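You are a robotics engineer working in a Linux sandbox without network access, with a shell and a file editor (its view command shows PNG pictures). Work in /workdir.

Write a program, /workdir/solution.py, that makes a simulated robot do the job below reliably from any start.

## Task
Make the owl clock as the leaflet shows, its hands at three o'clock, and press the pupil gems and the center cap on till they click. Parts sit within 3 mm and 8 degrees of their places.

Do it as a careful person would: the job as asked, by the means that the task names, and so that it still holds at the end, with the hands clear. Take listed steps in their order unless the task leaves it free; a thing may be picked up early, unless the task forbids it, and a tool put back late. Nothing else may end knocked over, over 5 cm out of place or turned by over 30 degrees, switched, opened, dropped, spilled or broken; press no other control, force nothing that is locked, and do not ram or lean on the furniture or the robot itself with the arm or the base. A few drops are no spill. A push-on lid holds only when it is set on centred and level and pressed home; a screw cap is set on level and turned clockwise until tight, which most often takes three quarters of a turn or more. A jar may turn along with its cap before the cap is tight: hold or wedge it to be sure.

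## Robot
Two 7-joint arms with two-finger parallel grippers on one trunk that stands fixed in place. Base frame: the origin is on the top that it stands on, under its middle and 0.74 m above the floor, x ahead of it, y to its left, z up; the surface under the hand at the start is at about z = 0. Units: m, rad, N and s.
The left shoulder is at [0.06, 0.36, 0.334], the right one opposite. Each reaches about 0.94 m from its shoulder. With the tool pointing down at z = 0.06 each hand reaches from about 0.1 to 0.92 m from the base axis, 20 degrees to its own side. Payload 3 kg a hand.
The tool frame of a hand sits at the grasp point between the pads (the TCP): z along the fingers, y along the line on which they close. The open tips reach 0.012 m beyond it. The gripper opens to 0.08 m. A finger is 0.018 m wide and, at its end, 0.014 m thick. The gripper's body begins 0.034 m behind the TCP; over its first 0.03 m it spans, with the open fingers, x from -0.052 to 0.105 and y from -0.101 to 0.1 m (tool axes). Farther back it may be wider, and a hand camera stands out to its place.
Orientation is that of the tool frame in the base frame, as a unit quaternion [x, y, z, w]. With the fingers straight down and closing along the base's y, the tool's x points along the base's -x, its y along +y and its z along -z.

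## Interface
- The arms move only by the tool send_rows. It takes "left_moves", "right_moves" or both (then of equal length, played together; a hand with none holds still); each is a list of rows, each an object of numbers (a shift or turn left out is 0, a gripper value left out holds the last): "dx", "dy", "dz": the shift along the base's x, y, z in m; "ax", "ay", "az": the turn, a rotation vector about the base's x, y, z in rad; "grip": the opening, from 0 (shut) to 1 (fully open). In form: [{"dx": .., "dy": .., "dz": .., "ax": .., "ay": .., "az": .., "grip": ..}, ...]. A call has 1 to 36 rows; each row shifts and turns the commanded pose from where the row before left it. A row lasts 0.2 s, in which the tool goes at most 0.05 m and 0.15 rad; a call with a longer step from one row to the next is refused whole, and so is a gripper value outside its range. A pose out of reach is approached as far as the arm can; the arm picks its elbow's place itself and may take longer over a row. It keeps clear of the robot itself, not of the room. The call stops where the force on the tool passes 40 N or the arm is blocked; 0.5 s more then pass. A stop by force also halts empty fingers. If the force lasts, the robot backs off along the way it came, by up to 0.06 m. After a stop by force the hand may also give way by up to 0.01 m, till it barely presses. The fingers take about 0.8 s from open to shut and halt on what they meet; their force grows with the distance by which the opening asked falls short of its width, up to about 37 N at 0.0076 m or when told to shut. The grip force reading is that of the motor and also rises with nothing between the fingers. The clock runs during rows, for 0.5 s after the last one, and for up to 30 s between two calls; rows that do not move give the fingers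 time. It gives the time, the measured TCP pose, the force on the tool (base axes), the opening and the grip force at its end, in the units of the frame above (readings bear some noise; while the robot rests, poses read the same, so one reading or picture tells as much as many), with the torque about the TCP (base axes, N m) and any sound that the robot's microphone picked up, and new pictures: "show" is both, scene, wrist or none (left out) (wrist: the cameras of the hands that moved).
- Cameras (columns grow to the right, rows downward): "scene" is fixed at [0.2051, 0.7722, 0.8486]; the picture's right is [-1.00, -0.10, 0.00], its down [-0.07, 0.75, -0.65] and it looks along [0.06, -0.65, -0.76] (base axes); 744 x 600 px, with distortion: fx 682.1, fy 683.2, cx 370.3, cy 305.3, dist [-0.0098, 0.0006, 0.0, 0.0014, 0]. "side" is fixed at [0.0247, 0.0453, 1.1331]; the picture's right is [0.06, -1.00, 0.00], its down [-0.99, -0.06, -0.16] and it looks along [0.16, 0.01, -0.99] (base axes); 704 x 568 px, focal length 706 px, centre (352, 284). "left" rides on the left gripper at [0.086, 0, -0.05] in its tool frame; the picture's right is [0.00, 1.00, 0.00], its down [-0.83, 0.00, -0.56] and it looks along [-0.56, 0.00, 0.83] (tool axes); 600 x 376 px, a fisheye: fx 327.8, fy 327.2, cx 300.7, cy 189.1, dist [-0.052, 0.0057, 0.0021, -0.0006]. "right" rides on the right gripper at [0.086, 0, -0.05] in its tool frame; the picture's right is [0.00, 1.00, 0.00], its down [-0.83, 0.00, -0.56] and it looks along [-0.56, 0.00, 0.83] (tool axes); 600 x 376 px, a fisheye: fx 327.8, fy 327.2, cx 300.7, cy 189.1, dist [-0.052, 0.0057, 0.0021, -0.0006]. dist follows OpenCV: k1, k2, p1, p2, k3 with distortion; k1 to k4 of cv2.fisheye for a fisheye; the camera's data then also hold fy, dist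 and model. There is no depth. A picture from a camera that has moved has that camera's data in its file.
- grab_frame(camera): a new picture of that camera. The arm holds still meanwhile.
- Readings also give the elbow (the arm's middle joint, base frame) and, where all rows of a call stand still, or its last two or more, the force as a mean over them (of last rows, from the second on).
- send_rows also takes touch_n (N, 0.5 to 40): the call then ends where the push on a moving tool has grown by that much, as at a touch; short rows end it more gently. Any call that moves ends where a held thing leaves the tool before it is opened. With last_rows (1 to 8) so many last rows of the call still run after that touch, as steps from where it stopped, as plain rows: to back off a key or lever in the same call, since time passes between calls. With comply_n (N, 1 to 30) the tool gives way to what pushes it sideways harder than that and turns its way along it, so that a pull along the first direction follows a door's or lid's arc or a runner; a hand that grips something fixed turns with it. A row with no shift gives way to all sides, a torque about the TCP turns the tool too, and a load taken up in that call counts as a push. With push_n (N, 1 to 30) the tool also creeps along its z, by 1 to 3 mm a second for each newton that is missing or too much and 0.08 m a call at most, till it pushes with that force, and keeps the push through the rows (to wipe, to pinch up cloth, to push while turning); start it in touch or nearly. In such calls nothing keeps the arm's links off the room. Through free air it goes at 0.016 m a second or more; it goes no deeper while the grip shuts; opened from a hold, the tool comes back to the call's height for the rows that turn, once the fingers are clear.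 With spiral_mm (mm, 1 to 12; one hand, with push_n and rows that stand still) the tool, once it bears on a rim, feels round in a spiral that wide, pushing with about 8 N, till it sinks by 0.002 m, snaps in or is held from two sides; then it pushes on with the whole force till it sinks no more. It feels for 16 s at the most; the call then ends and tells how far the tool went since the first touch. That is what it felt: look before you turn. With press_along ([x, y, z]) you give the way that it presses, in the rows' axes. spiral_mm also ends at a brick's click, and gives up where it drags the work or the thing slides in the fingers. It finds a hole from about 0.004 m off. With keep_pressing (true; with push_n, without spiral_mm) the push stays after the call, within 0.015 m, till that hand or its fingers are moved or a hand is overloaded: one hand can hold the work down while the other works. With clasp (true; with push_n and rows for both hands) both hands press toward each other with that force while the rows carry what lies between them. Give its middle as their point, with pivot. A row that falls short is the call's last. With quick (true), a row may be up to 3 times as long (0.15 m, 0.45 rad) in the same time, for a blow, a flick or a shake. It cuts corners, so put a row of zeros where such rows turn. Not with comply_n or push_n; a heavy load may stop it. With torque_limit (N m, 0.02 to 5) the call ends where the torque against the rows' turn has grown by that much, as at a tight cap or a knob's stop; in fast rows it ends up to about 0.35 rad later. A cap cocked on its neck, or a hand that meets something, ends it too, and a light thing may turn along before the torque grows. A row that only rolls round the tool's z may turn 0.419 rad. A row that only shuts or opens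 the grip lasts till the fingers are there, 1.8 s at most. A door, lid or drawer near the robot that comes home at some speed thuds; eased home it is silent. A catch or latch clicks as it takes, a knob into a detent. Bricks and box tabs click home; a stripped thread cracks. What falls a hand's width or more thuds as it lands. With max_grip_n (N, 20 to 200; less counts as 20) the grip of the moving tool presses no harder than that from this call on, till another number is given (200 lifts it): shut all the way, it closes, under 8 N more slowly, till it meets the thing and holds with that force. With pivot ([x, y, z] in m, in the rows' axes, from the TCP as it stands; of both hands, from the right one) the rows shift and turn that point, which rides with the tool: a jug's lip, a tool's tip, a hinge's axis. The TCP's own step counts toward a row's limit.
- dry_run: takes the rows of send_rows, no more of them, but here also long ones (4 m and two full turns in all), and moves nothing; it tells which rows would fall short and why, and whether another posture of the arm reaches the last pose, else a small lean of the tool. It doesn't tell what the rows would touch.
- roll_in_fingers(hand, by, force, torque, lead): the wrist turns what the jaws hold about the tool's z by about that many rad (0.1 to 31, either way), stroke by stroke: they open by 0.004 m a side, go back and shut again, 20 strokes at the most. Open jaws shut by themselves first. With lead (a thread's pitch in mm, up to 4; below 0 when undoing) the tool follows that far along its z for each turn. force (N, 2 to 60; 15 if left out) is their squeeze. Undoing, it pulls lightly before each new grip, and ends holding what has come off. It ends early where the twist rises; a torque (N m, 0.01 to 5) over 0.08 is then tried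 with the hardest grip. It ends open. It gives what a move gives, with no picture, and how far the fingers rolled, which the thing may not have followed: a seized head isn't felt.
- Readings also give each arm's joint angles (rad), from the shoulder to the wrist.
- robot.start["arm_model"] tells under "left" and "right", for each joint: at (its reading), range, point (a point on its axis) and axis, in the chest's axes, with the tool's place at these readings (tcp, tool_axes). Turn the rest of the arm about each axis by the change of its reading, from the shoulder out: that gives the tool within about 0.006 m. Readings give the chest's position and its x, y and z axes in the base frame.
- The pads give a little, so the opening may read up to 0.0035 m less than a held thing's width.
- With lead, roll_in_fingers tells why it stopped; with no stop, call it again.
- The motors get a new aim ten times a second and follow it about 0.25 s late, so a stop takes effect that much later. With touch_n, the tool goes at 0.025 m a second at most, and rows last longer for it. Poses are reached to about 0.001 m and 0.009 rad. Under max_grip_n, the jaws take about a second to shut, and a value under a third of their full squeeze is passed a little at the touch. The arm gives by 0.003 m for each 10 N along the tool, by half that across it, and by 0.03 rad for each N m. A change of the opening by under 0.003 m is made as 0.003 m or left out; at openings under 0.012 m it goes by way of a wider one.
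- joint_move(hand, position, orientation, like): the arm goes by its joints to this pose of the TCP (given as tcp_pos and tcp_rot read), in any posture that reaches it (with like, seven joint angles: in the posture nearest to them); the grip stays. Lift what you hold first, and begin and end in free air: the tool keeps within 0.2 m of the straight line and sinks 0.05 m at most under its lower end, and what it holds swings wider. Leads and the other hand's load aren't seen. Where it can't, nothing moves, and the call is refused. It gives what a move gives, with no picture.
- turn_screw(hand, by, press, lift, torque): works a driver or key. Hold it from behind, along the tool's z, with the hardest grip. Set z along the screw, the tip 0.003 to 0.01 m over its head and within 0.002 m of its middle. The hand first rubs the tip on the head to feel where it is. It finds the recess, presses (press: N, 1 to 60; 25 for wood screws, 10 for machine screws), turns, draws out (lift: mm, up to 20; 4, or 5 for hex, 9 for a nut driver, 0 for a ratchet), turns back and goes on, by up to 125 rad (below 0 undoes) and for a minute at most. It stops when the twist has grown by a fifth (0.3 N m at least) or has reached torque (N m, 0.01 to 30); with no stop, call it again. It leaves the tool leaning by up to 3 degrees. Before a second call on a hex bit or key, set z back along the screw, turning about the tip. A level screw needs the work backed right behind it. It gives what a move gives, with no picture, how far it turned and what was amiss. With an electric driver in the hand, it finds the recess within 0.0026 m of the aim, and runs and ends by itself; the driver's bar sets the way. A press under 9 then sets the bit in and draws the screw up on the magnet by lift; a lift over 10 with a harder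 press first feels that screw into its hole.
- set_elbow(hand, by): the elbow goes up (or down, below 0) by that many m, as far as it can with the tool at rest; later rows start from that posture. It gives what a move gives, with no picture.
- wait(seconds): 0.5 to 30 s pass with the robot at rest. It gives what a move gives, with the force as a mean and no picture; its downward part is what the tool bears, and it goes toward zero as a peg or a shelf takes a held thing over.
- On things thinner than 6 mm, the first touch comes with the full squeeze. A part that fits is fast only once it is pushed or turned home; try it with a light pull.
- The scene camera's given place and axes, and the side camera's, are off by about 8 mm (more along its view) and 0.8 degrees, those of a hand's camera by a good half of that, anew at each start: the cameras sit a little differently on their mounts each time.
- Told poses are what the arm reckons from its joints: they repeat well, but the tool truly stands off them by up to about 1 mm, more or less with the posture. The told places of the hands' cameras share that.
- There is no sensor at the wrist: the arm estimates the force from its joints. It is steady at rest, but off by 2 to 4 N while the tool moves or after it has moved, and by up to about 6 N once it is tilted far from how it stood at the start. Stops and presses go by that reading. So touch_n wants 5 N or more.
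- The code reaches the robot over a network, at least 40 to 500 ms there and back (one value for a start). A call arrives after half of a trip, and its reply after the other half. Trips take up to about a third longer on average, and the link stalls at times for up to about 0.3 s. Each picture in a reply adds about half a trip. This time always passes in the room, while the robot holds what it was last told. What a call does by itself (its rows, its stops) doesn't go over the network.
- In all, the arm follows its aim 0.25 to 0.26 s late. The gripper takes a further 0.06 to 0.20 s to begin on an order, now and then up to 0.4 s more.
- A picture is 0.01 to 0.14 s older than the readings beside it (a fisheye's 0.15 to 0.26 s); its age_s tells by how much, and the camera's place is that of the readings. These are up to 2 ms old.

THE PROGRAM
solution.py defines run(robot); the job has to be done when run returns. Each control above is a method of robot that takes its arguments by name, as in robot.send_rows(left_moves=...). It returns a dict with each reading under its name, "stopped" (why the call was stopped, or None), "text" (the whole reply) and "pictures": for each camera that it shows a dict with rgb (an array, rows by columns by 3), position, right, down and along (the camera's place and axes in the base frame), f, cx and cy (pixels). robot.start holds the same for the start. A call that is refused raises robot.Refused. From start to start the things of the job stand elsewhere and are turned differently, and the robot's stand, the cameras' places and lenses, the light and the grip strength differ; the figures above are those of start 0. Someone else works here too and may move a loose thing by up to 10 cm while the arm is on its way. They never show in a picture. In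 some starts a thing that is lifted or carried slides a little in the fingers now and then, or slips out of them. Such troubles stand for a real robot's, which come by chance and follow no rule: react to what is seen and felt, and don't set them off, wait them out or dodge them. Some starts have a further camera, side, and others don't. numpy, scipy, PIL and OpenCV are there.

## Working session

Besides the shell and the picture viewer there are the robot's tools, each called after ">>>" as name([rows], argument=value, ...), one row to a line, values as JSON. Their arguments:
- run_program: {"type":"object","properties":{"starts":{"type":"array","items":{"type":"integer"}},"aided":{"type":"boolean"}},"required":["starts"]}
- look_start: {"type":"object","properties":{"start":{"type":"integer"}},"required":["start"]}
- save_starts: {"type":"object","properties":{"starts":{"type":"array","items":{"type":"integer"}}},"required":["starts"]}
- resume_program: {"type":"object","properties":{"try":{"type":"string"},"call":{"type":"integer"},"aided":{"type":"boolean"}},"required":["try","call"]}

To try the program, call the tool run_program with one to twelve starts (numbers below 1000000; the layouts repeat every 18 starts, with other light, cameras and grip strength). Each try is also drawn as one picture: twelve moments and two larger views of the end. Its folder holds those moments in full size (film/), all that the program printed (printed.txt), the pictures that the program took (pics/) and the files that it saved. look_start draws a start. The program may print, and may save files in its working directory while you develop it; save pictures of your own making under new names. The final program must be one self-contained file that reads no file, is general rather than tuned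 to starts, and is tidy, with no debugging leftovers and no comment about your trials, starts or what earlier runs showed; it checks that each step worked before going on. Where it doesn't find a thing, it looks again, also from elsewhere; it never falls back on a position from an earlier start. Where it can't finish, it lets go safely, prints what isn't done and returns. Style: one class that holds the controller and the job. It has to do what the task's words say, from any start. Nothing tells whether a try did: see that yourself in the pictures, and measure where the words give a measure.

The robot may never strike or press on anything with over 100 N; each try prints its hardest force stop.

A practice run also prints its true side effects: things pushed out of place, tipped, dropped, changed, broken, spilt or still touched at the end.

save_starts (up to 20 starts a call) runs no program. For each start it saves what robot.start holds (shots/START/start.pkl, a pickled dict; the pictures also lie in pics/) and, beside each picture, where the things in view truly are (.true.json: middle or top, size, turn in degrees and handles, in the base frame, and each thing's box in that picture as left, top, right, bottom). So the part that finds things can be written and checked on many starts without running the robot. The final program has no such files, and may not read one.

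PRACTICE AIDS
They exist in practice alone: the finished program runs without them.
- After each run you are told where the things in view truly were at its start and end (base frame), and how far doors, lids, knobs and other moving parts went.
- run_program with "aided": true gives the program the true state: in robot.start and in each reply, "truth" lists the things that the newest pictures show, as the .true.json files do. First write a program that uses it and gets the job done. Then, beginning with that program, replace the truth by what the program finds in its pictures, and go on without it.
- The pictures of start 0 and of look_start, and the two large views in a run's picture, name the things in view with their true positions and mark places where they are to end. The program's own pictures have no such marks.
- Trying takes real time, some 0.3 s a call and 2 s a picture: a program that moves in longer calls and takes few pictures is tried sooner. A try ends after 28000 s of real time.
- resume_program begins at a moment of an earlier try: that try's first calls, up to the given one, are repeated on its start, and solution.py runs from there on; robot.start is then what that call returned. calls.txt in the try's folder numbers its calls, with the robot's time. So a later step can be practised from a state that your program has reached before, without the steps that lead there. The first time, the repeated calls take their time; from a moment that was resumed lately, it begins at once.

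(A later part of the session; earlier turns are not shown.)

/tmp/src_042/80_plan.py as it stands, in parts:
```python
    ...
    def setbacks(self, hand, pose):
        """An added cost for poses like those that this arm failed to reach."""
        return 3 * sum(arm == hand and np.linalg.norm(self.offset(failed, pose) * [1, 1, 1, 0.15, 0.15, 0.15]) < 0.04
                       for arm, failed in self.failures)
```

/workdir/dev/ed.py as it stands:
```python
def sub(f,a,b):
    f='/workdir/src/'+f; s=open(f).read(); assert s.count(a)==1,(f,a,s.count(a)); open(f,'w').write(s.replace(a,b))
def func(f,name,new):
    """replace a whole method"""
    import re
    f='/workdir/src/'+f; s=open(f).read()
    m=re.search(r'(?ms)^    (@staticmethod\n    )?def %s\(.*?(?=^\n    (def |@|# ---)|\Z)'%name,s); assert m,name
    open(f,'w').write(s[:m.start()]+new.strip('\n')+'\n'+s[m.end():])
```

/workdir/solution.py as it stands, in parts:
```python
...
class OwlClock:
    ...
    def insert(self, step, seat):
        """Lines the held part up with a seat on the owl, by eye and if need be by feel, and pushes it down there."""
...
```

```bash
cd /workdir; awk '$1>=751 && $1<=830' runs/043_start138/log.txt | sed -e 's/  */ /g' | cut -c1-200 | grep -v "RECOGNISE\|fit " | head -30; grep -m3 -n "gem" runs/043_start138/log.txt | cut -c1-300; cat dev/dv.py | head -40
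```

```text
 751 #500 send l False touch=12 z75.9 [ 0. 0.2 27.7] [ 0.1 0.1 -0.2] F[ 0.2 -0.3 1.6] w28.7
 751 #500 PICK gem[273.1 363.8 8.9] h-81 l0 -> False
 768 #509 INSPECT gem[272.8 363.7 8.8] h97 l0 -> True
 768 #509 PLAN gem[272.8 363.7 8.8] h97 l0 -> way(right True tot2.9 g2.0 w18 at[274. 364. 26.] z[-0.33, 0.09, -0.94] yaw164)
 786 #514 send r True grip z115.3 [-0.4 0.3 0.3] [-0.2 -0.2 0. ] F[ 0.8 -0.1 0. ] w28.3
 791 #518 send r True touch=12 z50.6 [-0.8 0.1 -0.1] [-0.2 -0.2 0. ] F[0.8 0.7 0.8] w28.3
 794 #521 send r True touch=12 z25.0 [ 0.1 0.1 -0.6] [-0.2 -0.1 0. ] F[-0.4 -0.5 0.4] w28.3
 797 #524 send r True grip z25.2 [ 0.2 0.1 -0.4] [-0.2 -0.1 0. ] F[-0.4 -0.5 0.5] w17.8
 801 #528 PICK gem[274. 363.6 8.9] h97 l0 -> True
 812 #537 send r True touch=12 z74.7 [-0. 0.4 0. ] [ 0.2 -0.2 0.2] F[1.5 1.1 0.6] w17.8
 813 #538 send r True touch=12 z70.0 [-0. 0.1 0.3] [ 0.2 -0.1 0.1] F[1.1 2. 0.8] w17.8
 813 #539 REPLY send_rows stopped in row 3 (right hand): the force on the tool changed by as much as was asked; the 
 814 #539 send r False touch=10 z67.0 [-0.2 -0.5 4.5] [ 0.2 -0.1 0.2] F[ 1.2 -0.4 0.9] w17.8
 818 #540 send r False push_=12 z66.4 [0. 0. 0.] [0. 0. 0.] F[-0.6 -6.5 12.9] w17.8
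 818 #541 REPLY send_rows stopped in row 7 (right hand): it sank and bears again, or is held from two sides; the com 
 820 #541 send r False push_=12 spira=3.5 z61.2 [0. 0. 0.] [0. 0. 0.] F[0.5 0.5 4. ] w17.8
 820 #542 REPLY send_rows snap
 823 #542 send r False push_=20 z59.8 [0. 0. 0.] [0. 0. 0.] F[-3. -5.9 20. ] w17.8
 823 #542 INSERT gem -> True
 826 #544 send r True grip z59.7 [ 0. 0.5 -0.1] [ 0. -0.1 -0. ] F[1.7 0.3 0. ] w28.7
 827 #545 FELL right [1.079, 0.48, -0.103, 2.227, -0.129, 0.075, 0.335] [-1.243, -0.599, 0.038, 2.599, 0.024, 1.141, -1.59] room 102 time_s: 826.8 / left_tcp_pos: [0.1913, 0.6966, 0.3493] / left_tcp_r
 827 #545 send r False z100.4 [-0.4 0.2 -8.4] [-0.4 0.3 0.1] F[2.4 0.4 1.9] w28.7
 827 #545 PUT_ON gem -> True
 828 #547 SEATED gem[399. 149. 43.5] h-22 l2 -> True
 828 #547 DO_STEP gem -> True
 828 #547 SET_TIME -> None
35:  76 #44 ['foot[108.3  73.7   0.1] h-172 l0', 'foot[168.4 175.9   9. ] h-35 l0', 'beak[319.2  30.4   8.9] h21 l0', 'teal eye[437.  353.5   9. ] h144 l0', 'hour hand[194.6  30.4   9. ] h-31 l0', 'minute hand[167.4 -79.7   9. ] h109 l0', 'cap[319.3 -24.5   9. ] h108 l0', 'gem[309.8 380.1   9. ] h-6
264: 482 #346  INSPECT gem[309.9 380.8   8.8] h-32 l0 -> True
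265: 482 #346  PLAN gem[309.9 380.8   8.8] h-32 l0 -> way(left True tot2.0 g0.0 w18 at[310. 381.  23.] z[0.0, 0.0, -1.0] yaw-32)
# dev helpers on top of the production core
import sys,os; sys.path[:0]=['/workdir','/tmp']
os.system('cd /workdir; cat src/[0-8]*.py > /tmp/core.py')
from lib import *
from core import *
import core
np.set_printoptions(precision=2,suppress=True,linewidth=170)
class R: pass
def clock(s=1):
    r=R(); r.start=start(s); return OwlClock(r)
def load(run):
    S,T=pickle.load(open(f'/workdir/runs/{run}/shots.pkl','rb')); o=clock()
    P=[]
    for s in S:
        p=o.picture(s['cam'],s['hand'],s['tool'],s['opening']); p.tag=s['tag']; p.truth=s['truth']; P.append(p)
    return o,P,T
def overlay(o,p,model,pose,k=3,crop=None,reach=2,blind=None,gam=0.8):
    b=o.blind(p) if blind is None else blind
    pts,n,e=o.edges(p,model,pose,reach,b); uv=o.project(p,pts)
    im=(255*(p.rgb/255)**gam).astype(np.uint8)
    if crop: 
        c=o.project(p,pose[:3,3]); M=np.array([[k,0,crop/2-k*c[0]],[0,k,crop/2-k*c[1]]]); size=(crop,crop)
    else: M=np.array([[k,0,0],[0,k,0]],float); size=(int(600*k),int(376*k))
    im=cv2.warpAffine(im,M,size,flags=cv2.INTER_CUBIC); bb=cv2.warpAffine(b,M,size)
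    im[(cv2.dilate(bb,np.ones((3,3)))-bb)>0]=(0,120,255)
    for u,nn,ee in zip(uv,n,e):
        ok=abs(ee-u@nn)<1; x=M@[*u,1]
        if 0<=x[0]<size[0]-1 and 0<=x[1]<size[1]-1: im[int(x[1]):int(x[1])+2,int(x[0]):int(x[0])+2]=(0,255,0) if ok else (255,255,255)
    return im
def sheet(ims,n,name='/tmp/v/a.png'):
    ims=list(ims)
    while len(ims)%n: ims.append(ims[0]*0)
    save(name,np.vstack([np.hstack(ims[i:i+n]) for i in range(0,len(ims),n)]))
RUNS=['005_start1','007_start8','007_start6','007_start17','007_start10','007_start5']
def dump(run):
    import glob
    d=glob.glob(f'/workdir/runs/{run}*')[0] if not run.startswith('/') else run
    class U(pickle.Unpickler):
        def find_class(s,m,n): return super().find_class(m,n)
    D=U(open(d+'/dump.pkl','rb')).load(); o=clock(int(d.split('start')[-1])%18)
```

```bash
cd /workdir; cat > /tmp/e.py <<'EOF'
import sys; sys.path.insert(0,'dev')
from ed import *
func('80_plan.py','setbacks','''    def setbacks(self, hand, pose):
        """An added cost for poses like those that this arm failed to reach, and a smaller one for others at their places."""
        offsets = [self.offset(failed, pose) for arm, failed in self.failures if arm == hand]
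        return sum(3 * (np.linalg.norm(offset * [1, 1, 1, 0.15, 0.15, 0.15]) < 0.04) + 0.5 * (np.linalg.norm(offset[:3]) < 0.02)
                   for offset in offsets)
''')
EOF
python3 /tmp/e.py; tail -8 src/80_plan.py; ./build.sh dev/log.py; python3 -c "import ast;ast.parse(open('solution.py').read())"
```

```text
                            best, least = Record(**vars(pick), final=final), cost
        return best

    def setbacks(self, hand, pose):
        """An added cost for poses like those that this arm failed to reach, and a smaller one for others at their places."""
        offsets = [self.offset(failed, pose) for arm, failed in self.failures if arm == hand]
        return sum(3 * (np.linalg.norm(offset * [1, 1, 1, 0.15, 0.15, 0.15]) < 0.04) + 0.5 * (np.linalg.norm(offset[:3]) < 0.02)
                   for offset in offsets)
```

>>> run_program(starts=[144,145,146,147,148,149,150,151,152,156])

```text
start 144: the program ran to its end; ended at 1017 s after 679 calls; force stops 0; side effects: none; picture: runs/044_start144/film.png
truly, at the start (base frame, m): owl clock body middle [0.325, 0.08, 0.036], turned -90.0 degrees; owl wing middle [0.368, 0.422, 0.01], turned 105.0 degrees; yellow eye disc middle [0.408, -0.059, 0.014], turned -165.0 degrees; owl foot middle [0.124, -0.021, 0.005], turned 88.0 degrees; owl wing middle [0.456, -0.223, 0.014], turned -15.0 degrees; teal eye disc middle [0.428, 0.293, 0.014], turned -19.0 degrees; owl foot middle [0.132, 0.124, 0.005], turned 154.0 degrees; owl beak middle [0.319, -0.071, 0.014], turned -70.0 degrees; hour hand middle [0.199, -0.051, 0.014], turned -7.0 degrees; minute hand middle [0.223, -0.159, 0.014], turned 8.0 degrees; pupil gem middle [0.31, 0.225, 0.016], turned -90.0 degrees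; pupil gem middle [0.289, 0.262, 0.016], turned -166.0 degrees; center cap middle [0.372, -0.124, 0.016], turned 48.0 degrees; owl clock leaflet middle [0.595, 0.08, 0.133], turned -90.0 degrees; beige project board middle [0.325, 0.08, 0.005], turned -90.0 degrees
truly, at the end (base frame, m): owl clock body middle [0.324, 0.09, 0.036], turned -92.0 degrees; owl wing middle [0.301, 0.166, 0.039], turned -94.0 degrees; yellow eye disc middle [0.399, 0.122, 0.039], turned 102.0 degrees; owl foot middle [0.212, 0.063, 0.039], turned -92.0 degrees; owl wing middle [0.297, 0.015, 0.039], turned -90.0 degrees; teal eye disc middle [0.397, 0.054, 0.039], turned -106.0 degrees; owl foot middle [0.214, 0.123, 0.039], turned -92.0 degrees; owl beak middle [0.36, 0.089, 0.039], turned -92.0 degrees; hour hand middle [0.289, 0.081, 0.04], turned 179.0 degrees; minute hand middle [0.306, 0.09, 0.049], turned -94.0 degrees; pupil gem middle [0.399, 0.122, 0.05], turned -149.0 degrees; pupil gem middle [0.397, 0.054, 0.05], turned -70.0 degrees; center cap middle [0.289, 0.091, 0.061], turned 118.0 degrees
The owl clock is made.

start 145: the program ran to its end; ended at 551 s after 386 calls; force stops 0; side effects: none; picture: runs/044_start145/film.png
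truly, at the start (base frame, m): owl clock body middle [0.325, -0.02, 0.036], turned -90.0 degrees; owl wing middle [0.297, 0.234, 0.014], turned 104.0 degrees; yellow eye disc middle [0.4, -0.195, 0.014], turned -90.0 degrees; owl foot middle [0.127, 0.018, 0.005], turned 95.0 degrees; owl wing middle [0.379, -0.282, 0.014], turned -105.0 degrees; teal eye disc middle [0.4, 0.155, 0.014], turned -90.0 degrees; owl foot middle [0.188, 0.272, 0.014], turned -166.0 degrees; owl beak middle [0.319, -0.17, 0.014], turned -70.0 degrees; hour hand middle [0.153, -0.195, 0.006], turned 85.0 degrees; minute hand middle [0.254, -0.289, 0.014], turned -172.0 degrees; pupil gem middle [0.31, 0.125, 0.016], turned -90.0 degrees; pupil gem middle [0.273, 0.148, 0.016], turned 120.0 degrees; center cap middle [0.348, -0.212, 0.016], turned -173.0 degrees; owl clock leaflet middle [0.595, -0.02, 0.133], turned -90.0 degrees; beige project board middle [0.325, -0.02, 0.005], turned -90.0 degrees
truly, at the end (base frame, m): owl clock body middle [0.325, -0.019, 0.036], turned -90.0 degrees; owl wing middle [0.301, 0.058, 0.039], turned -92.0 degrees; yellow eye disc middle [0.4, -0.195, 0.014], turned -90.0 degrees; owl foot middle [0.214, 0.013, 0.039], turned -90.0 degrees; owl wing middle [0.3, -0.094, 0.039], turned -88.0 degrees; teal eye disc middle [0.4, 0.155, 0.014], turned -90.0 degrees; owl foot middle [0.213, -0.048, 0.039], turned -90.0 degrees; owl beak middle [0.374, -0.119, 0.014], turned -77.0 degrees; hour hand middle [0.153, -0.195, 0.006], turned 85.0 degrees; minute hand middle [0.254, -0.289, 0.014], turned -172.0 degrees; pupil gem middle [0.31, 0.125, 0.016], turned -90.0 degrees; pupil gem middle [0.273, 0.148, 0.016], turned 120.0 degrees; center cap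 middle [0.348, -0.212, 0.016], turned -173.0 degrees
Not done: beak, yellow eye, teal eye, gem, gem, hour hand, minute hand, cap

start 146: the program ran to its end; ended at 1038 s after 619 calls; force stops 0; side effects: none; picture: runs/044_start146/film.png
truly, at the start (base frame, m): owl clock body middle [0.325, -0.02, 0.036], turned -90.0 degrees; owl wing middle [0.41, 0.304, 0.014], turned 81.0 degrees; yellow eye disc middle [0.424, -0.212, 0.014], turned -73.0 degrees; owl foot middle [0.167, 0.212, 0.014], turned 143.0 degrees; owl wing middle [0.298, -0.348, 0.014], turned 53.0 degrees; teal eye disc middle [0.432, 0.159, 0.014], turned -172.0 degrees; owl foot middle [0.159, 0.094, 0.012], turned 19.0 degrees; owl beak middle [0.355, -0.183, 0.014], turned 40.0 degrees; hour hand middle [0.119, -0.113, 0.005], turned -23.0 degrees; minute hand middle [0.212, -0.249, 0.014], turned -113.0 degrees; pupil gem middle [0.285, 0.109, 0.016], turned 163.0 degrees; pupil gem middle [0.305, 0.148, 0.016], turned -166.0 degrees; center cap middle [0.32, -0.225, 0.016], turned -90.0 degrees; owl clock leaflet middle [0.595, -0.02, 0.133], turned -90.0 degrees
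truly, at the end (base frame, m): owl clock body middle [0.325, -0.023, 0.036], turned -90.0 degrees; owl wing middle [0.301, 0.052, 0.039], turned -92.0 degrees; yellow eye disc middle [0.399, 0.011, 0.039], turned -28.0 degrees; owl foot middle [0.214, 0.006, 0.039], turned -90.0 degrees; owl wing middle [0.302, -0.098, 0.039], turned -87.0 degrees; teal eye disc middle [0.4, -0.056, 0.039], turned 141.0 degrees; owl foot middle [0.215, -0.053, 0.039], turned -90.0 degrees; owl beak middle [0.362, -0.023, 0.039], turned -89.0 degrees; hour hand middle [0.291, -0.034, 0.04], turned -180.0 degrees; minute hand middle [0.308, -0.023, 0.049], turned -91.0 degrees; pupil gem middle [0.399, 0.012, 0.05], turned 77.0 degrees; pupil gem middle [0.4, -0.056, 0.05], turned 136.0 degrees; center cap middle [0.291, -0.023, 0.061], turned -45.0 degrees
The owl clock is made.

start 147: the program ran to its end; ended at 978 s after 649 calls; force stops 0; side effects: none; picture: runs/044_start147/film.png
truly, at the start (base frame, m): owl clock body middle [0.325, -0.02, 0.036], turned -90.0 degrees; owl wing middle [0.288, 0.295, 0.014], turned 133.0 degrees; yellow eye disc middle [0.395, -0.177, 0.014], turned -85.0 degrees; owl foot middle [0.166, -0.074, 0.014], turned -21.0 degrees; owl wing middle [0.422, -0.324, 0.014], turned -171.0 degrees; teal eye disc middle [0.442, 0.173, 0.014], turned 99.0 degrees; owl foot middle [0.261, 0.212, 0.014], turned 134.0 degrees; owl beak middle [0.319, -0.17, 0.014], turned -70.0 degrees; hour hand middle [0.223, -0.14, 0.014], turned -108.0 degrees; minute hand middle [0.245, -0.309, 0.014], turned -13.0 degrees; pupil gem middle [0.29, 0.121, 0.016], turned -76.0 degrees; pupil gem middle [0.31, 0.18, 0.016], turned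 -90.0 degrees; center cap middle [0.375, -0.234, 0.016], turned 45.0 degrees; owl clock leaflet middle [0.599, 0.059, 0.133], turned -90.0 degrees; beige project board middle [0.325, -0.02, 0.005], turned -90.0 degrees
truly, at the end (base frame, m): owl clock body middle [0.322, -0.02, 0.036], turned -91.0 degrees; owl wing middle [0.299, 0.056, 0.039], turned -93.0 degrees; yellow eye disc middle [0.397, 0.013, 0.039], turned -37.0 degrees; owl foot middle [0.211, 0.012, 0.039], turned -91.0 degrees; owl wing middle [0.296, -0.095, 0.039], turned -89.0 degrees; teal eye disc middle [0.396, -0.055, 0.039], turned 29.0 degrees; owl foot middle [0.21, -0.048, 0.039], turned -90.0 degrees; owl beak middle [0.358, -0.02, 0.039], turned -91.0 degrees; hour hand middle [0.287, -0.03, 0.04], turned 179.0 degrees; minute hand middle [0.305, -0.02, 0.049], turned -93.0 degrees; pupil gem middle [0.397, 0.013, 0.05], turned -165.0 degrees; pupil gem middle [0.396, -0.055, 0.05], turned -158.0 degrees; center cap middle [0.287, -0.019, 0.061], turned 113.0 degrees
The owl clock is made.

start 148: the program ran to its end; ended at 872 s after 611 calls; force stops 0; side effects: none; picture: runs/044_start148/film.png
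truly, at the start (base frame, m): owl clock body middle [0.325, -0.02, 0.036], turned -90.0 degrees; owl wing middle [0.382, 0.271, 0.014], turned -48.0 degrees; yellow eye disc middle [0.43, -0.177, 0.014], turned 34.0 degrees; owl foot middle [0.162, -0.124, 0.013], turned -169.0 degrees; owl wing middle [0.374, -0.35, 0.014], turned 171.0 degrees; teal eye disc middle [0.375, 0.12, 0.014], turned -65.0 degrees; owl foot middle [0.199, 0.189, 0.014], turned -123.0 degrees; owl beak middle [0.319, -0.17, 0.014], turned -70.0 degrees; hour hand middle [0.206, -0.166, 0.014], turned -98.0 degrees; minute hand middle [0.172, -0.223, 0.014], turned 173.0 degrees; pupil gem middle [0.276, 0.098, 0.016], turned -41.0 degrees; pupil gem middle [0.311, 0.134, 0.016], turned 86.0 degrees; center cap middle [0.32, -0.225, 0.016], turned -90.0 degrees; owl clock leaflet middle [0.595, -0.02, 0.133], turned -90.0 degrees; beige project board middle [0.325, -0.02, 0.005], turned -90.0 degrees
truly, at the end (base frame, m): owl clock body middle [0.323, -0.02, 0.036], turned -91.0 degrees; owl wing middle [0.299, 0.056, 0.039], turned -93.0 degrees; yellow eye disc middle [0.397, 0.013, 0.039], turned 73.0 degrees; owl foot middle [0.212, 0.012, 0.039], turned -91.0 degrees; owl wing middle [0.297, -0.095, 0.039], turned -89.0 degrees; teal eye disc middle [0.397, -0.055, 0.039], turned -61.0 degrees; owl foot middle [0.211, -0.048, 0.039], turned -91.0 degrees; owl beak middle [0.359, -0.02, 0.039], turned -90.0 degrees; hour hand middle [0.288, -0.029, 0.04], turned 179.0 degrees; minute hand middle [0.305, -0.019, 0.049], turned -90.0 degrees; pupil gem middle [0.398, 0.013, 0.05], turned -112.0 degrees; pupil gem middle [0.397, -0.055, 0.05], turned 22.0 degrees; center cap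 middle [0.288, -0.019, 0.061], turned -21.0 degrees
The owl clock is made.

start 149: the program ran to its end; ended at 1029 s after 629 calls; force stops 0; side effects: none; picture: runs/044_start149/film.png
truly, at the start (base frame, m): owl clock body middle [0.325, 0.08, 0.036], turned -90.0 degrees; owl wing middle [0.439, 0.335, 0.014], turned 89.0 degrees; yellow eye disc middle [0.429, -0.072, 0.014], turned 125.0 degrees; owl foot middle [0.035, 0.223, 0.005], turned -54.0 degrees; owl wing middle [0.377, -0.233, 0.014], turned -157.0 degrees; teal eye disc middle [0.424, 0.256, 0.014], turned -7.0 degrees; owl foot middle [0.138, 0.24, 0.005], turned -41.0 degrees; owl beak middle [0.362, -0.115, 0.014], turned 178.0 degrees; hour hand middle [0.178, -0.049, 0.014], turned 102.0 degrees; minute hand middle [0.153, -0.135, 0.01], turned 50.0 degrees; pupil gem middle [0.31, 0.225, 0.016], turned -90.0 degrees; pupil gem middle [0.272, 0.269, 0.016], turned 77.0 degrees; center cap middle [0.32, -0.125, 0.016], turned -90.0 degrees; owl clock leaflet middle [0.596, 0.064, 0.133], turned -90.0 degrees; beige project board middle [0.325, 0.08, 0.005], turned -90.0 degrees
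truly, at the end (base frame, m): owl clock body middle [0.325, 0.082, 0.036], turned -90.0 degrees; owl wing middle [0.301, 0.158, 0.039], turned -92.0 degrees; yellow eye disc middle [0.399, 0.117, 0.039], turned 161.0 degrees; owl foot middle [0.213, 0.053, 0.039], turned -90.0 degrees; owl wing middle [0.3, 0.007, 0.039], turned -88.0 degrees; teal eye disc middle [0.399, 0.049, 0.039], turned -98.0 degrees; owl foot middle [0.213, 0.112, 0.039], turned -89.0 degrees; owl beak middle [0.361, 0.082, 0.039], turned -90.0 degrees; hour hand middle [0.291, 0.072, 0.04], turned -180.0 degrees; minute hand middle [0.307, 0.082, 0.049], turned -90.0 degrees; pupil gem middle [0.399, 0.116, 0.05], turned -164.0 degrees; pupil gem middle [0.399, 0.048, 0.05], turned 143.0 degrees; center cap middle [0.29, 0.082, 0.061], turned -20.0 degrees
The owl clock is made.

start 150: the program ran to its end; ended at 878 s after 670 calls; force stops 0; side effects: none; picture: runs/044_start150/film.png
truly, at the start (base frame, m): owl clock body middle [0.325, -0.02, 0.036], turned -90.0 degrees; owl wing middle [0.337, 0.29, 0.014], turned 0.0 degrees; yellow eye disc middle [0.435, -0.222, 0.014], turned -13.0 degrees; owl foot middle [0.247, 0.315, 0.012], turned -162.0 degrees; owl wing middle [0.416, -0.35, 0.014], turned -26.0 degrees; teal eye disc middle [0.405, 0.186, 0.014], turned 83.0 degrees; owl foot middle [0.174, 0.247, 0.014], turned 30.0 degrees; owl beak middle [0.319, -0.171, 0.014], turned -70.0 degrees; hour hand middle [0.127, -0.138, 0.005], turned -124.0 degrees; minute hand middle [0.08, -0.247, 0.005], turned 117.0 degrees; pupil gem middle [0.305, 0.099, 0.016], turned -19.0 degrees; pupil gem middle [0.274, 0.159, 0.016], turned 126.0 degrees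; center cap middle [0.336, -0.233, 0.016], turned -49.0 degrees; owl clock leaflet middle [0.595, -0.02, 0.133], turned -90.0 degrees
truly, at the end (base frame, m): owl clock body middle [0.324, -0.022, 0.036], turned -90.0 degrees; owl wing middle [0.299, 0.054, 0.039], turned -92.0 degrees; yellow eye disc middle [0.399, 0.013, 0.039], turned 16.0 degrees; owl foot middle [0.213, -0.051, 0.039], turned -90.0 degrees; owl wing middle [0.3, -0.097, 0.039], turned -88.0 degrees; teal eye disc middle [0.399, -0.055, 0.039], turned 43.0 degrees; owl foot middle [0.212, 0.009, 0.039], turned -90.0 degrees; owl beak middle [0.36, -0.021, 0.039], turned -90.0 degrees; hour hand middle [0.289, -0.032, 0.04], turned -180.0 degrees; minute hand middle [0.307, -0.022, 0.049], turned -89.0 degrees; pupil gem middle [0.398, 0.013, 0.05], turned 94.0 degrees; pupil gem middle [0.399, -0.055, 0.05], turned 62.0 degrees; center cap middle [0.289, -0.021, 0.061], turned 0.0 degrees
The owl clock is made.

start 151: the program ran to its end; ended at 868 s after 634 calls; force stops 0; side effects: none; picture: runs/044_start151/film.png
truly, at the start (base frame, m): owl clock body middle [0.325, -0.02, 0.036], turned -90.0 degrees; owl wing middle [0.379, 0.315, 0.013], turned 158.0 degrees; yellow eye disc middle [0.448, -0.215, 0.014], turned 29.0 degrees; owl foot middle [0.235, 0.276, 0.014], turned -142.0 degrees; owl wing middle [0.338, -0.336, 0.014], turned 106.0 degrees; teal eye disc middle [0.371, 0.144, 0.014], turned 154.0 degrees; owl foot middle [0.166, 0.231, 0.014], turned -33.0 degrees; owl beak middle [0.407, -0.141, 0.014], turned 93.0 degrees; hour hand middle [0.154, -0.147, 0.01], turned 64.0 degrees; minute hand middle [0.171, -0.24, 0.014], turned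 17.0 degrees; pupil gem middle [0.295, 0.143, 0.016], turned 147.0 degrees; pupil gem middle [0.31, 0.18, 0.016], turned -90.0 degrees; center cap middle [0.32, -0.225, 0.016], turned -90.0 degrees; owl clock leaflet middle [0.595, -0.02, 0.133], turned -90.0 degrees
truly, at the end (base frame, m): owl clock body middle [0.322, -0.023, 0.036], turned -92.0 degrees; owl wing middle [0.3, 0.053, 0.039], turned -94.0 degrees; yellow eye disc middle [0.397, 0.009, 0.039], turned 44.0 degrees; owl foot middle [0.21, -0.049, 0.039], turned -92.0 degrees; owl wing middle [0.296, -0.098, 0.039], turned -90.0 degrees; teal eye disc middle [0.395, -0.059, 0.039], turned 39.0 degrees; owl foot middle [0.212, 0.011, 0.039], turned -92.0 degrees; owl beak middle [0.359, -0.024, 0.039], turned -91.0 degrees; hour hand middle [0.288, -0.032, 0.04], turned -180.0 degrees; minute hand middle [0.305, -0.022, 0.049], turned -92.0 degrees; pupil gem middle [0.398, 0.009, 0.05], turned 94.0 degrees; pupil gem middle [0.396, -0.059, 0.05], turned -160.0 degrees; center cap middle [0.288, -0.022, 0.061], turned -23.0 degrees
The owl clock is made.

start 152: the program ran to its end; ended at 1136 s after 715 calls; force stops 0; side effects: none; picture: runs/044_start152/film.png
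truly, at the start (base frame, m): owl clock body middle [0.325, -0.02, 0.036], turned -90.0 degrees; owl wing middle [0.297, 0.316, 0.013], turned -12.0 degrees; yellow eye disc middle [0.4, -0.195, 0.014], turned -90.0 degrees; owl foot middle [0.129, 0.107, 0.005], turned -78.0 degrees; owl wing middle [0.347, -0.338, 0.014], turned 125.0 degrees; teal eye disc middle [0.414, 0.199, 0.014], turned -63.0 degrees; owl foot middle [0.208, 0.271, 0.014], turned 65.0 degrees; owl beak middle [0.465, -0.172, 0.014], turned 128.0 degrees; hour hand middle [0.152, -0.177, 0.01], turned 72.0 degrees; minute hand middle [0.163, -0.245, 0.013], turned -153.0 degrees; pupil gem middle [0.294, 0.116, 0.016], turned -169.0 degrees; pupil gem middle [0.278, 0.154, 0.016], turned -126.0 degrees; center cap middle [0.32, -0.225, 0.016], turned -90.0 degrees; owl clock leaflet middle [0.599, -0.025, 0.133], turned -90.0 degrees; beige project board middle [0.325, -0.02, 0.005], turned -90.0 degrees
truly, at the end (base frame, m): owl clock body middle [0.325, -0.018, 0.036], turned -90.0 degrees; owl wing middle [0.3, 0.058, 0.039], turned -92.0 degrees; yellow eye disc middle [0.399, 0.017, 0.039], turned -31.0 degrees; owl foot middle [0.213, 0.012, 0.039], turned -89.0 degrees; owl wing middle [0.3, -0.093, 0.039], turned -88.0 degrees; teal eye disc middle [0.399, -0.051, 0.039], turned -150.0 degrees; owl foot middle [0.214, -0.048, 0.039], turned -90.0 degrees; owl beak middle [0.362, -0.018, 0.039], turned -89.0 degrees; hour hand middle [0.29, -0.029, 0.04], turned 180.0 degrees; minute hand middle [0.307, -0.018, 0.049], turned -90.0 degrees; pupil gem middle [0.399, 0.016, 0.05], turned 113.0 degrees; pupil gem middle [0.399, -0.052, 0.05], turned 160.0 degrees; center cap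 middle [0.29, -0.018, 0.061], turned -6.0 degrees
The owl clock is made.

start 156: the program ran to its end; ended at 1071 s after 677 calls; force stops 0; side effects: none; picture: runs/044_start156/film.png
truly, at the start (base frame, m): owl clock body middle [0.325, 0.18, 0.036], turned -90.0 degrees; owl wing middle [0.343, 0.457, 0.014], turned 89.0 degrees; yellow eye disc middle [0.442, 0.022, 0.014], turned -32.0 degrees; owl foot middle [0.112, 0.073, 0.005], turned 98.0 degrees; owl wing middle [0.401, -0.138, 0.014], turned 139.0 degrees; teal eye disc middle [0.437, 0.353, 0.014], turned -149.0 degrees; owl foot middle [0.166, 0.177, 0.014], turned -125.0 degrees; owl beak middle [0.319, 0.029, 0.014], turned -70.0 degrees; hour hand middle [0.204, 0.025, 0.014], turned -120.0 degrees; minute hand middle [0.162, -0.063, 0.014], turned 19.0 degrees; pupil gem middle [0.273, 0.363, 0.016], turned -56.0 degrees; pupil gem middle [0.31, 0.38, 0.016], turned -90.0 degrees; center cap middle [0.32, -0.025, 0.016], turned -90.0 degrees; owl clock leaflet middle [0.595, 0.18, 0.133], turned -90.0 degrees
truly, at the end (base frame, m): owl clock body middle [0.329, 0.184, 0.036], turned -88.0 degrees; owl wing middle [0.302, 0.259, 0.039], turned -90.0 degrees; yellow eye disc middle [0.402, 0.221, 0.039], turned -46.0 degrees; owl foot middle [0.22, 0.15, 0.039], turned -88.0 degrees; owl wing middle [0.308, 0.108, 0.039], turned -86.0 degrees; teal eye disc middle [0.405, 0.153, 0.039], turned 170.0 degrees; owl foot middle [0.217, 0.21, 0.039], turned -87.0 degrees; owl beak middle [0.366, 0.186, 0.039], turned -88.0 degrees; hour hand middle [0.295, 0.173, 0.04], turned -177.0 degrees; minute hand middle [0.312, 0.184, 0.049], turned -89.0 degrees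; pupil gem middle [0.405, 0.153, 0.05], turned -150.0 degrees; pupil gem middle [0.402, 0.221, 0.05], turned 157.0 degrees; center cap middle [0.295, 0.183, 0.061], turned -130.0 degrees
The owl clock is made.
```

```bash
cd /workdir; awk '$1>=330' runs/044_start145/log.txt | sed -e 's/  */ /g' | cut -c1-170 | grep -v "fit keep\|FELL" | head -90
```

```text
 330 #227 fit pick pink [53] s0.99 n140 [ 0.4 -0.4 0. ] [0.1 0.2 0.3]
 330 #227 fit pick pink [53] s0.99 n140 [-0. -0. 0.] [0.1 0. 0.1]
 333 #229 PICK foot[ 328.7 -275.6 9.2] h-2 l0 -> True
 338 #233 fit follow_hold pink [54] s0.98 n141 [-0.1 -0. -0.2] [ 0.1 -0.3 -0.2]
 338 #233 fit insert owl [54] s0.84 n460 [-0.3 0.3 0. ] [0. 0.1 0. ]
 341 #236 fit follow_hold pink [55] s0.79 n113 [-0.1 0. -0.2] [ 0.2 -0.3 -0.2]
 341 #236 fit insert owl [54, 55] s0.84 n842 [-0. 0. 0.] [ 0. 0.1 -0. ]
 342 #237 send l True touch=12 z63.1 [ 0.7 -0.3 -0.5] [0. 0.1 0. ] F[ 0.6 -0.1 1.6] w22.0
 343 #238 send l True touch=12 z58.9 [-0.4 -0.1 0.3] [0. 0.1 0.1] F[-0.4 0.6 3. ] w22.0
 345 #239 send l True touch=10 z52.0 [-0. 0.5 0.6] [-0. -0. 0.] F[ 0.2 -1.2 3.5] w22.0
 346 #240 send l True touch=10 z48.3 [-0.2 -0.2 1.9] [-0.1 0.1 0. ] F[-0.1 2.4 7.7] w22.0
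 346 #240 INSERT foot -> True
 348 #242 send l True grip z48.3 [-0.2 -0.1 0. ] [0. 0.1 0. ] F[0.6 0.1 2.1] w33.1
 349 #243 PUT_ON foot -> True
 350 #245 fit seated owl [56] s0.87 n415 [ 0.1 0.4 -0.2] [-0. 0. -0.2]
 350 #245 fit seated pink [56] s0.96 n165 [-0.1 -0.3 0.2] [0.2 0.6 0.3]
 350 #245 SEATED foot[216.9 -47.7 34.1] h-0 l0 -> True
 350 #245 DO_STEP foot -> True
 350 #245 SET_TIME -> None
 355 #249 RECOGNISE -> fit s0.97 True
 360 #252 RECOGNISE -> fit s0.97 True
 360 #252 INSPECT beak[ 319.9 -169.5 9. ] h20 l0 -> True
 360 #252 PLAN beak[ 319.9 -169.5 9. ] h20 l0 -> way(left True tot0.1 g0.0 w23 at[ 325. -168. 23.] z[0.0, 0.0, -1.0] yaw20)
 367 #254 send l True grip z115.0 [0.5 0.2 0. ] [-0.2 -0.3 -0. ] F[-0.1 0.6 0.6] w33.1
 369 #257 fit pick orange [59] s0.97 n136 [0.1 0. 0.3] [ 0. -0. -0.1]
 372 #258 send l True touch=12 z47.9 [-0.1 0.2 -0. ] [ 0. -0.1 -0.2] F[-0.2 0. 1.9] w33.1
 373 #260 fit pick orange [59, 60] s0.43 n133 [-0.1 0. 0.4] [ 0. -0. -0.1]
 373 #260 PICK beak[ 319.8 -169.5 8.6] h20 l0 -> False
 378 #264 RECOGNISE -> fit s0.90 True
 382 #267 RECOGNISE -> fit s0.95 True
 382 #267 INSPECT beak[ 374.9 -117.9 8.7] h13 l0 -> True
 382 #267 PLAN beak[ 374.9 -117.9 8.7] h13 l0 -> None
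 382 #267 MAKE_ROOM .. -> False
 386 #270 RECOGNISE -> fit s0.97 True
 391 #273 RECOGNISE -> fit s0.94 True
 391 #273 INSPECT beak[ 375. -117.8 8.7] h13 l0 -> True
 391 #273 PLAN beak[ 375. -117.8 8.7] h13 l0 -> None
 391 #273 MAKE_ROOM .. -> False
 394 #276 RECOGNISE -> fit s0.95 True
 399 #279 RECOGNISE -> fit s0.95 True
 399 #279 INSPECT beak[ 375. -118. 8.8] h13 l0 -> True
 399 #279 PLAN beak[ 375. -118. 8.8] h13 l0 -> None
 399 #279 MAKE_ROOM .. -> False
 402 #282 RECOGNISE -> fit s0.97 True
 407 #285 RECOGNISE -> fit s0.95 True
 407 #285 INSPECT beak[ 375. -118. 8.7] h13 l0 -> True
 407 #285 PLAN beak[ 375. -118. 8.7] h13 l0 -> None
 407 #285 MAKE_ROOM .. -> False
 410 #288 RECOGNISE -> fit s0.97 True
 415 #291 RECOGNISE -> fit s0.96 True
 415 #291 INSPECT beak[ 374.9 -118. 8.7] h13 l0 -> True
 415 #291 PLAN beak[ 374.9 -118. 8.7] h13 l0 -> None
 415 #291 MAKE_ROOM .. -> False
 418 #294 RECOGNISE -> fit s0.94 True
 423 #297 RECOGNISE -> fit s0.93 True
 423 #297 INSPECT beak[ 374.8 -117.9 8.8] h13 l0 -> True
 423 #297 PLAN beak[ 374.8 -117.9 8.8] h13 l0 -> None
 423 #297 MAKE_ROOM .. -> False
 427 #300 RECOGNISE -> fit s0.90 True
 431 #303 RECOGNISE -> fit s0.93 True
 431 #303 INSPECT beak[ 374.8 -117.9 8.6] h13 l0 -> True
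 431 #303 PLAN beak[ 374.8 -117.9 8.6] h13 l0 -> None
 431 #303 MAKE_ROOM .. -> False
 435 #306 RECOGNISE -> fit s0.96 True
 439 #309 RECOGNISE -> fit s0.93 True
 439 #309 INSPECT beak[ 374.8 -117.9 8.6] h13 l0 -> True
 439 #309 PLAN beak[ 374.8 -117.9 8.6] h13 l0 -> None
 439 #309 MAKE_ROOM .. -> False
 443 #312 RECOGNISE -> fit s0.92 True
 448 #315 RECOGNISE -> fit s0.94 True
 448 #315 INSPECT beak[ 375. -118.1 8.5] h13 l0 -> True
 448 #315 PLAN beak[ 375. -118.1 8.5] h13 l0 -> None
 448 #315 MAKE_ROOM .. -> False
 451 #318 RECOGNISE -> fit s0.98 True
 456 #321 RECOGNISE -> fit s0.94 True
 456 #321 INSPECT beak[ 374.9 -118. 8.6] h13 l0 -> True
 456 #321 PLAN beak[ 374.9 -118. 8.6] h13 l0 -> None
 456 #321 MAKE_ROOM .. -> False
 459 #324 RECOGNISE -> fit s0.90 True
 464 #327 RECOGNISE -> fit s0.94 True
 464 #327 INSPECT beak[ 374.9 -118. 8.6] h13 l0 -> True
 464 #327 PLAN beak[ 374.9 -118. 8.6] h13 l0 -> None
 464 #327 MAKE_ROOM .. -> False
 467 #330 RECOGNISE -> fit s0.96 True
 472 #333 RECOGNISE -> fit s0.97 True
 472 #333 INSPECT beak[ 375. -118.2 8.5] h13 l0 -> True
 472 #333 PLAN beak[ 375. -118.2 8.5] h13 l0 -> None
 472 #333 MAKE_ROOM .. -> False
 475 #336 RECOGNISE -> fit s0.97 True
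 480 #339 RECOGNISE -> fit s0.95 True
```

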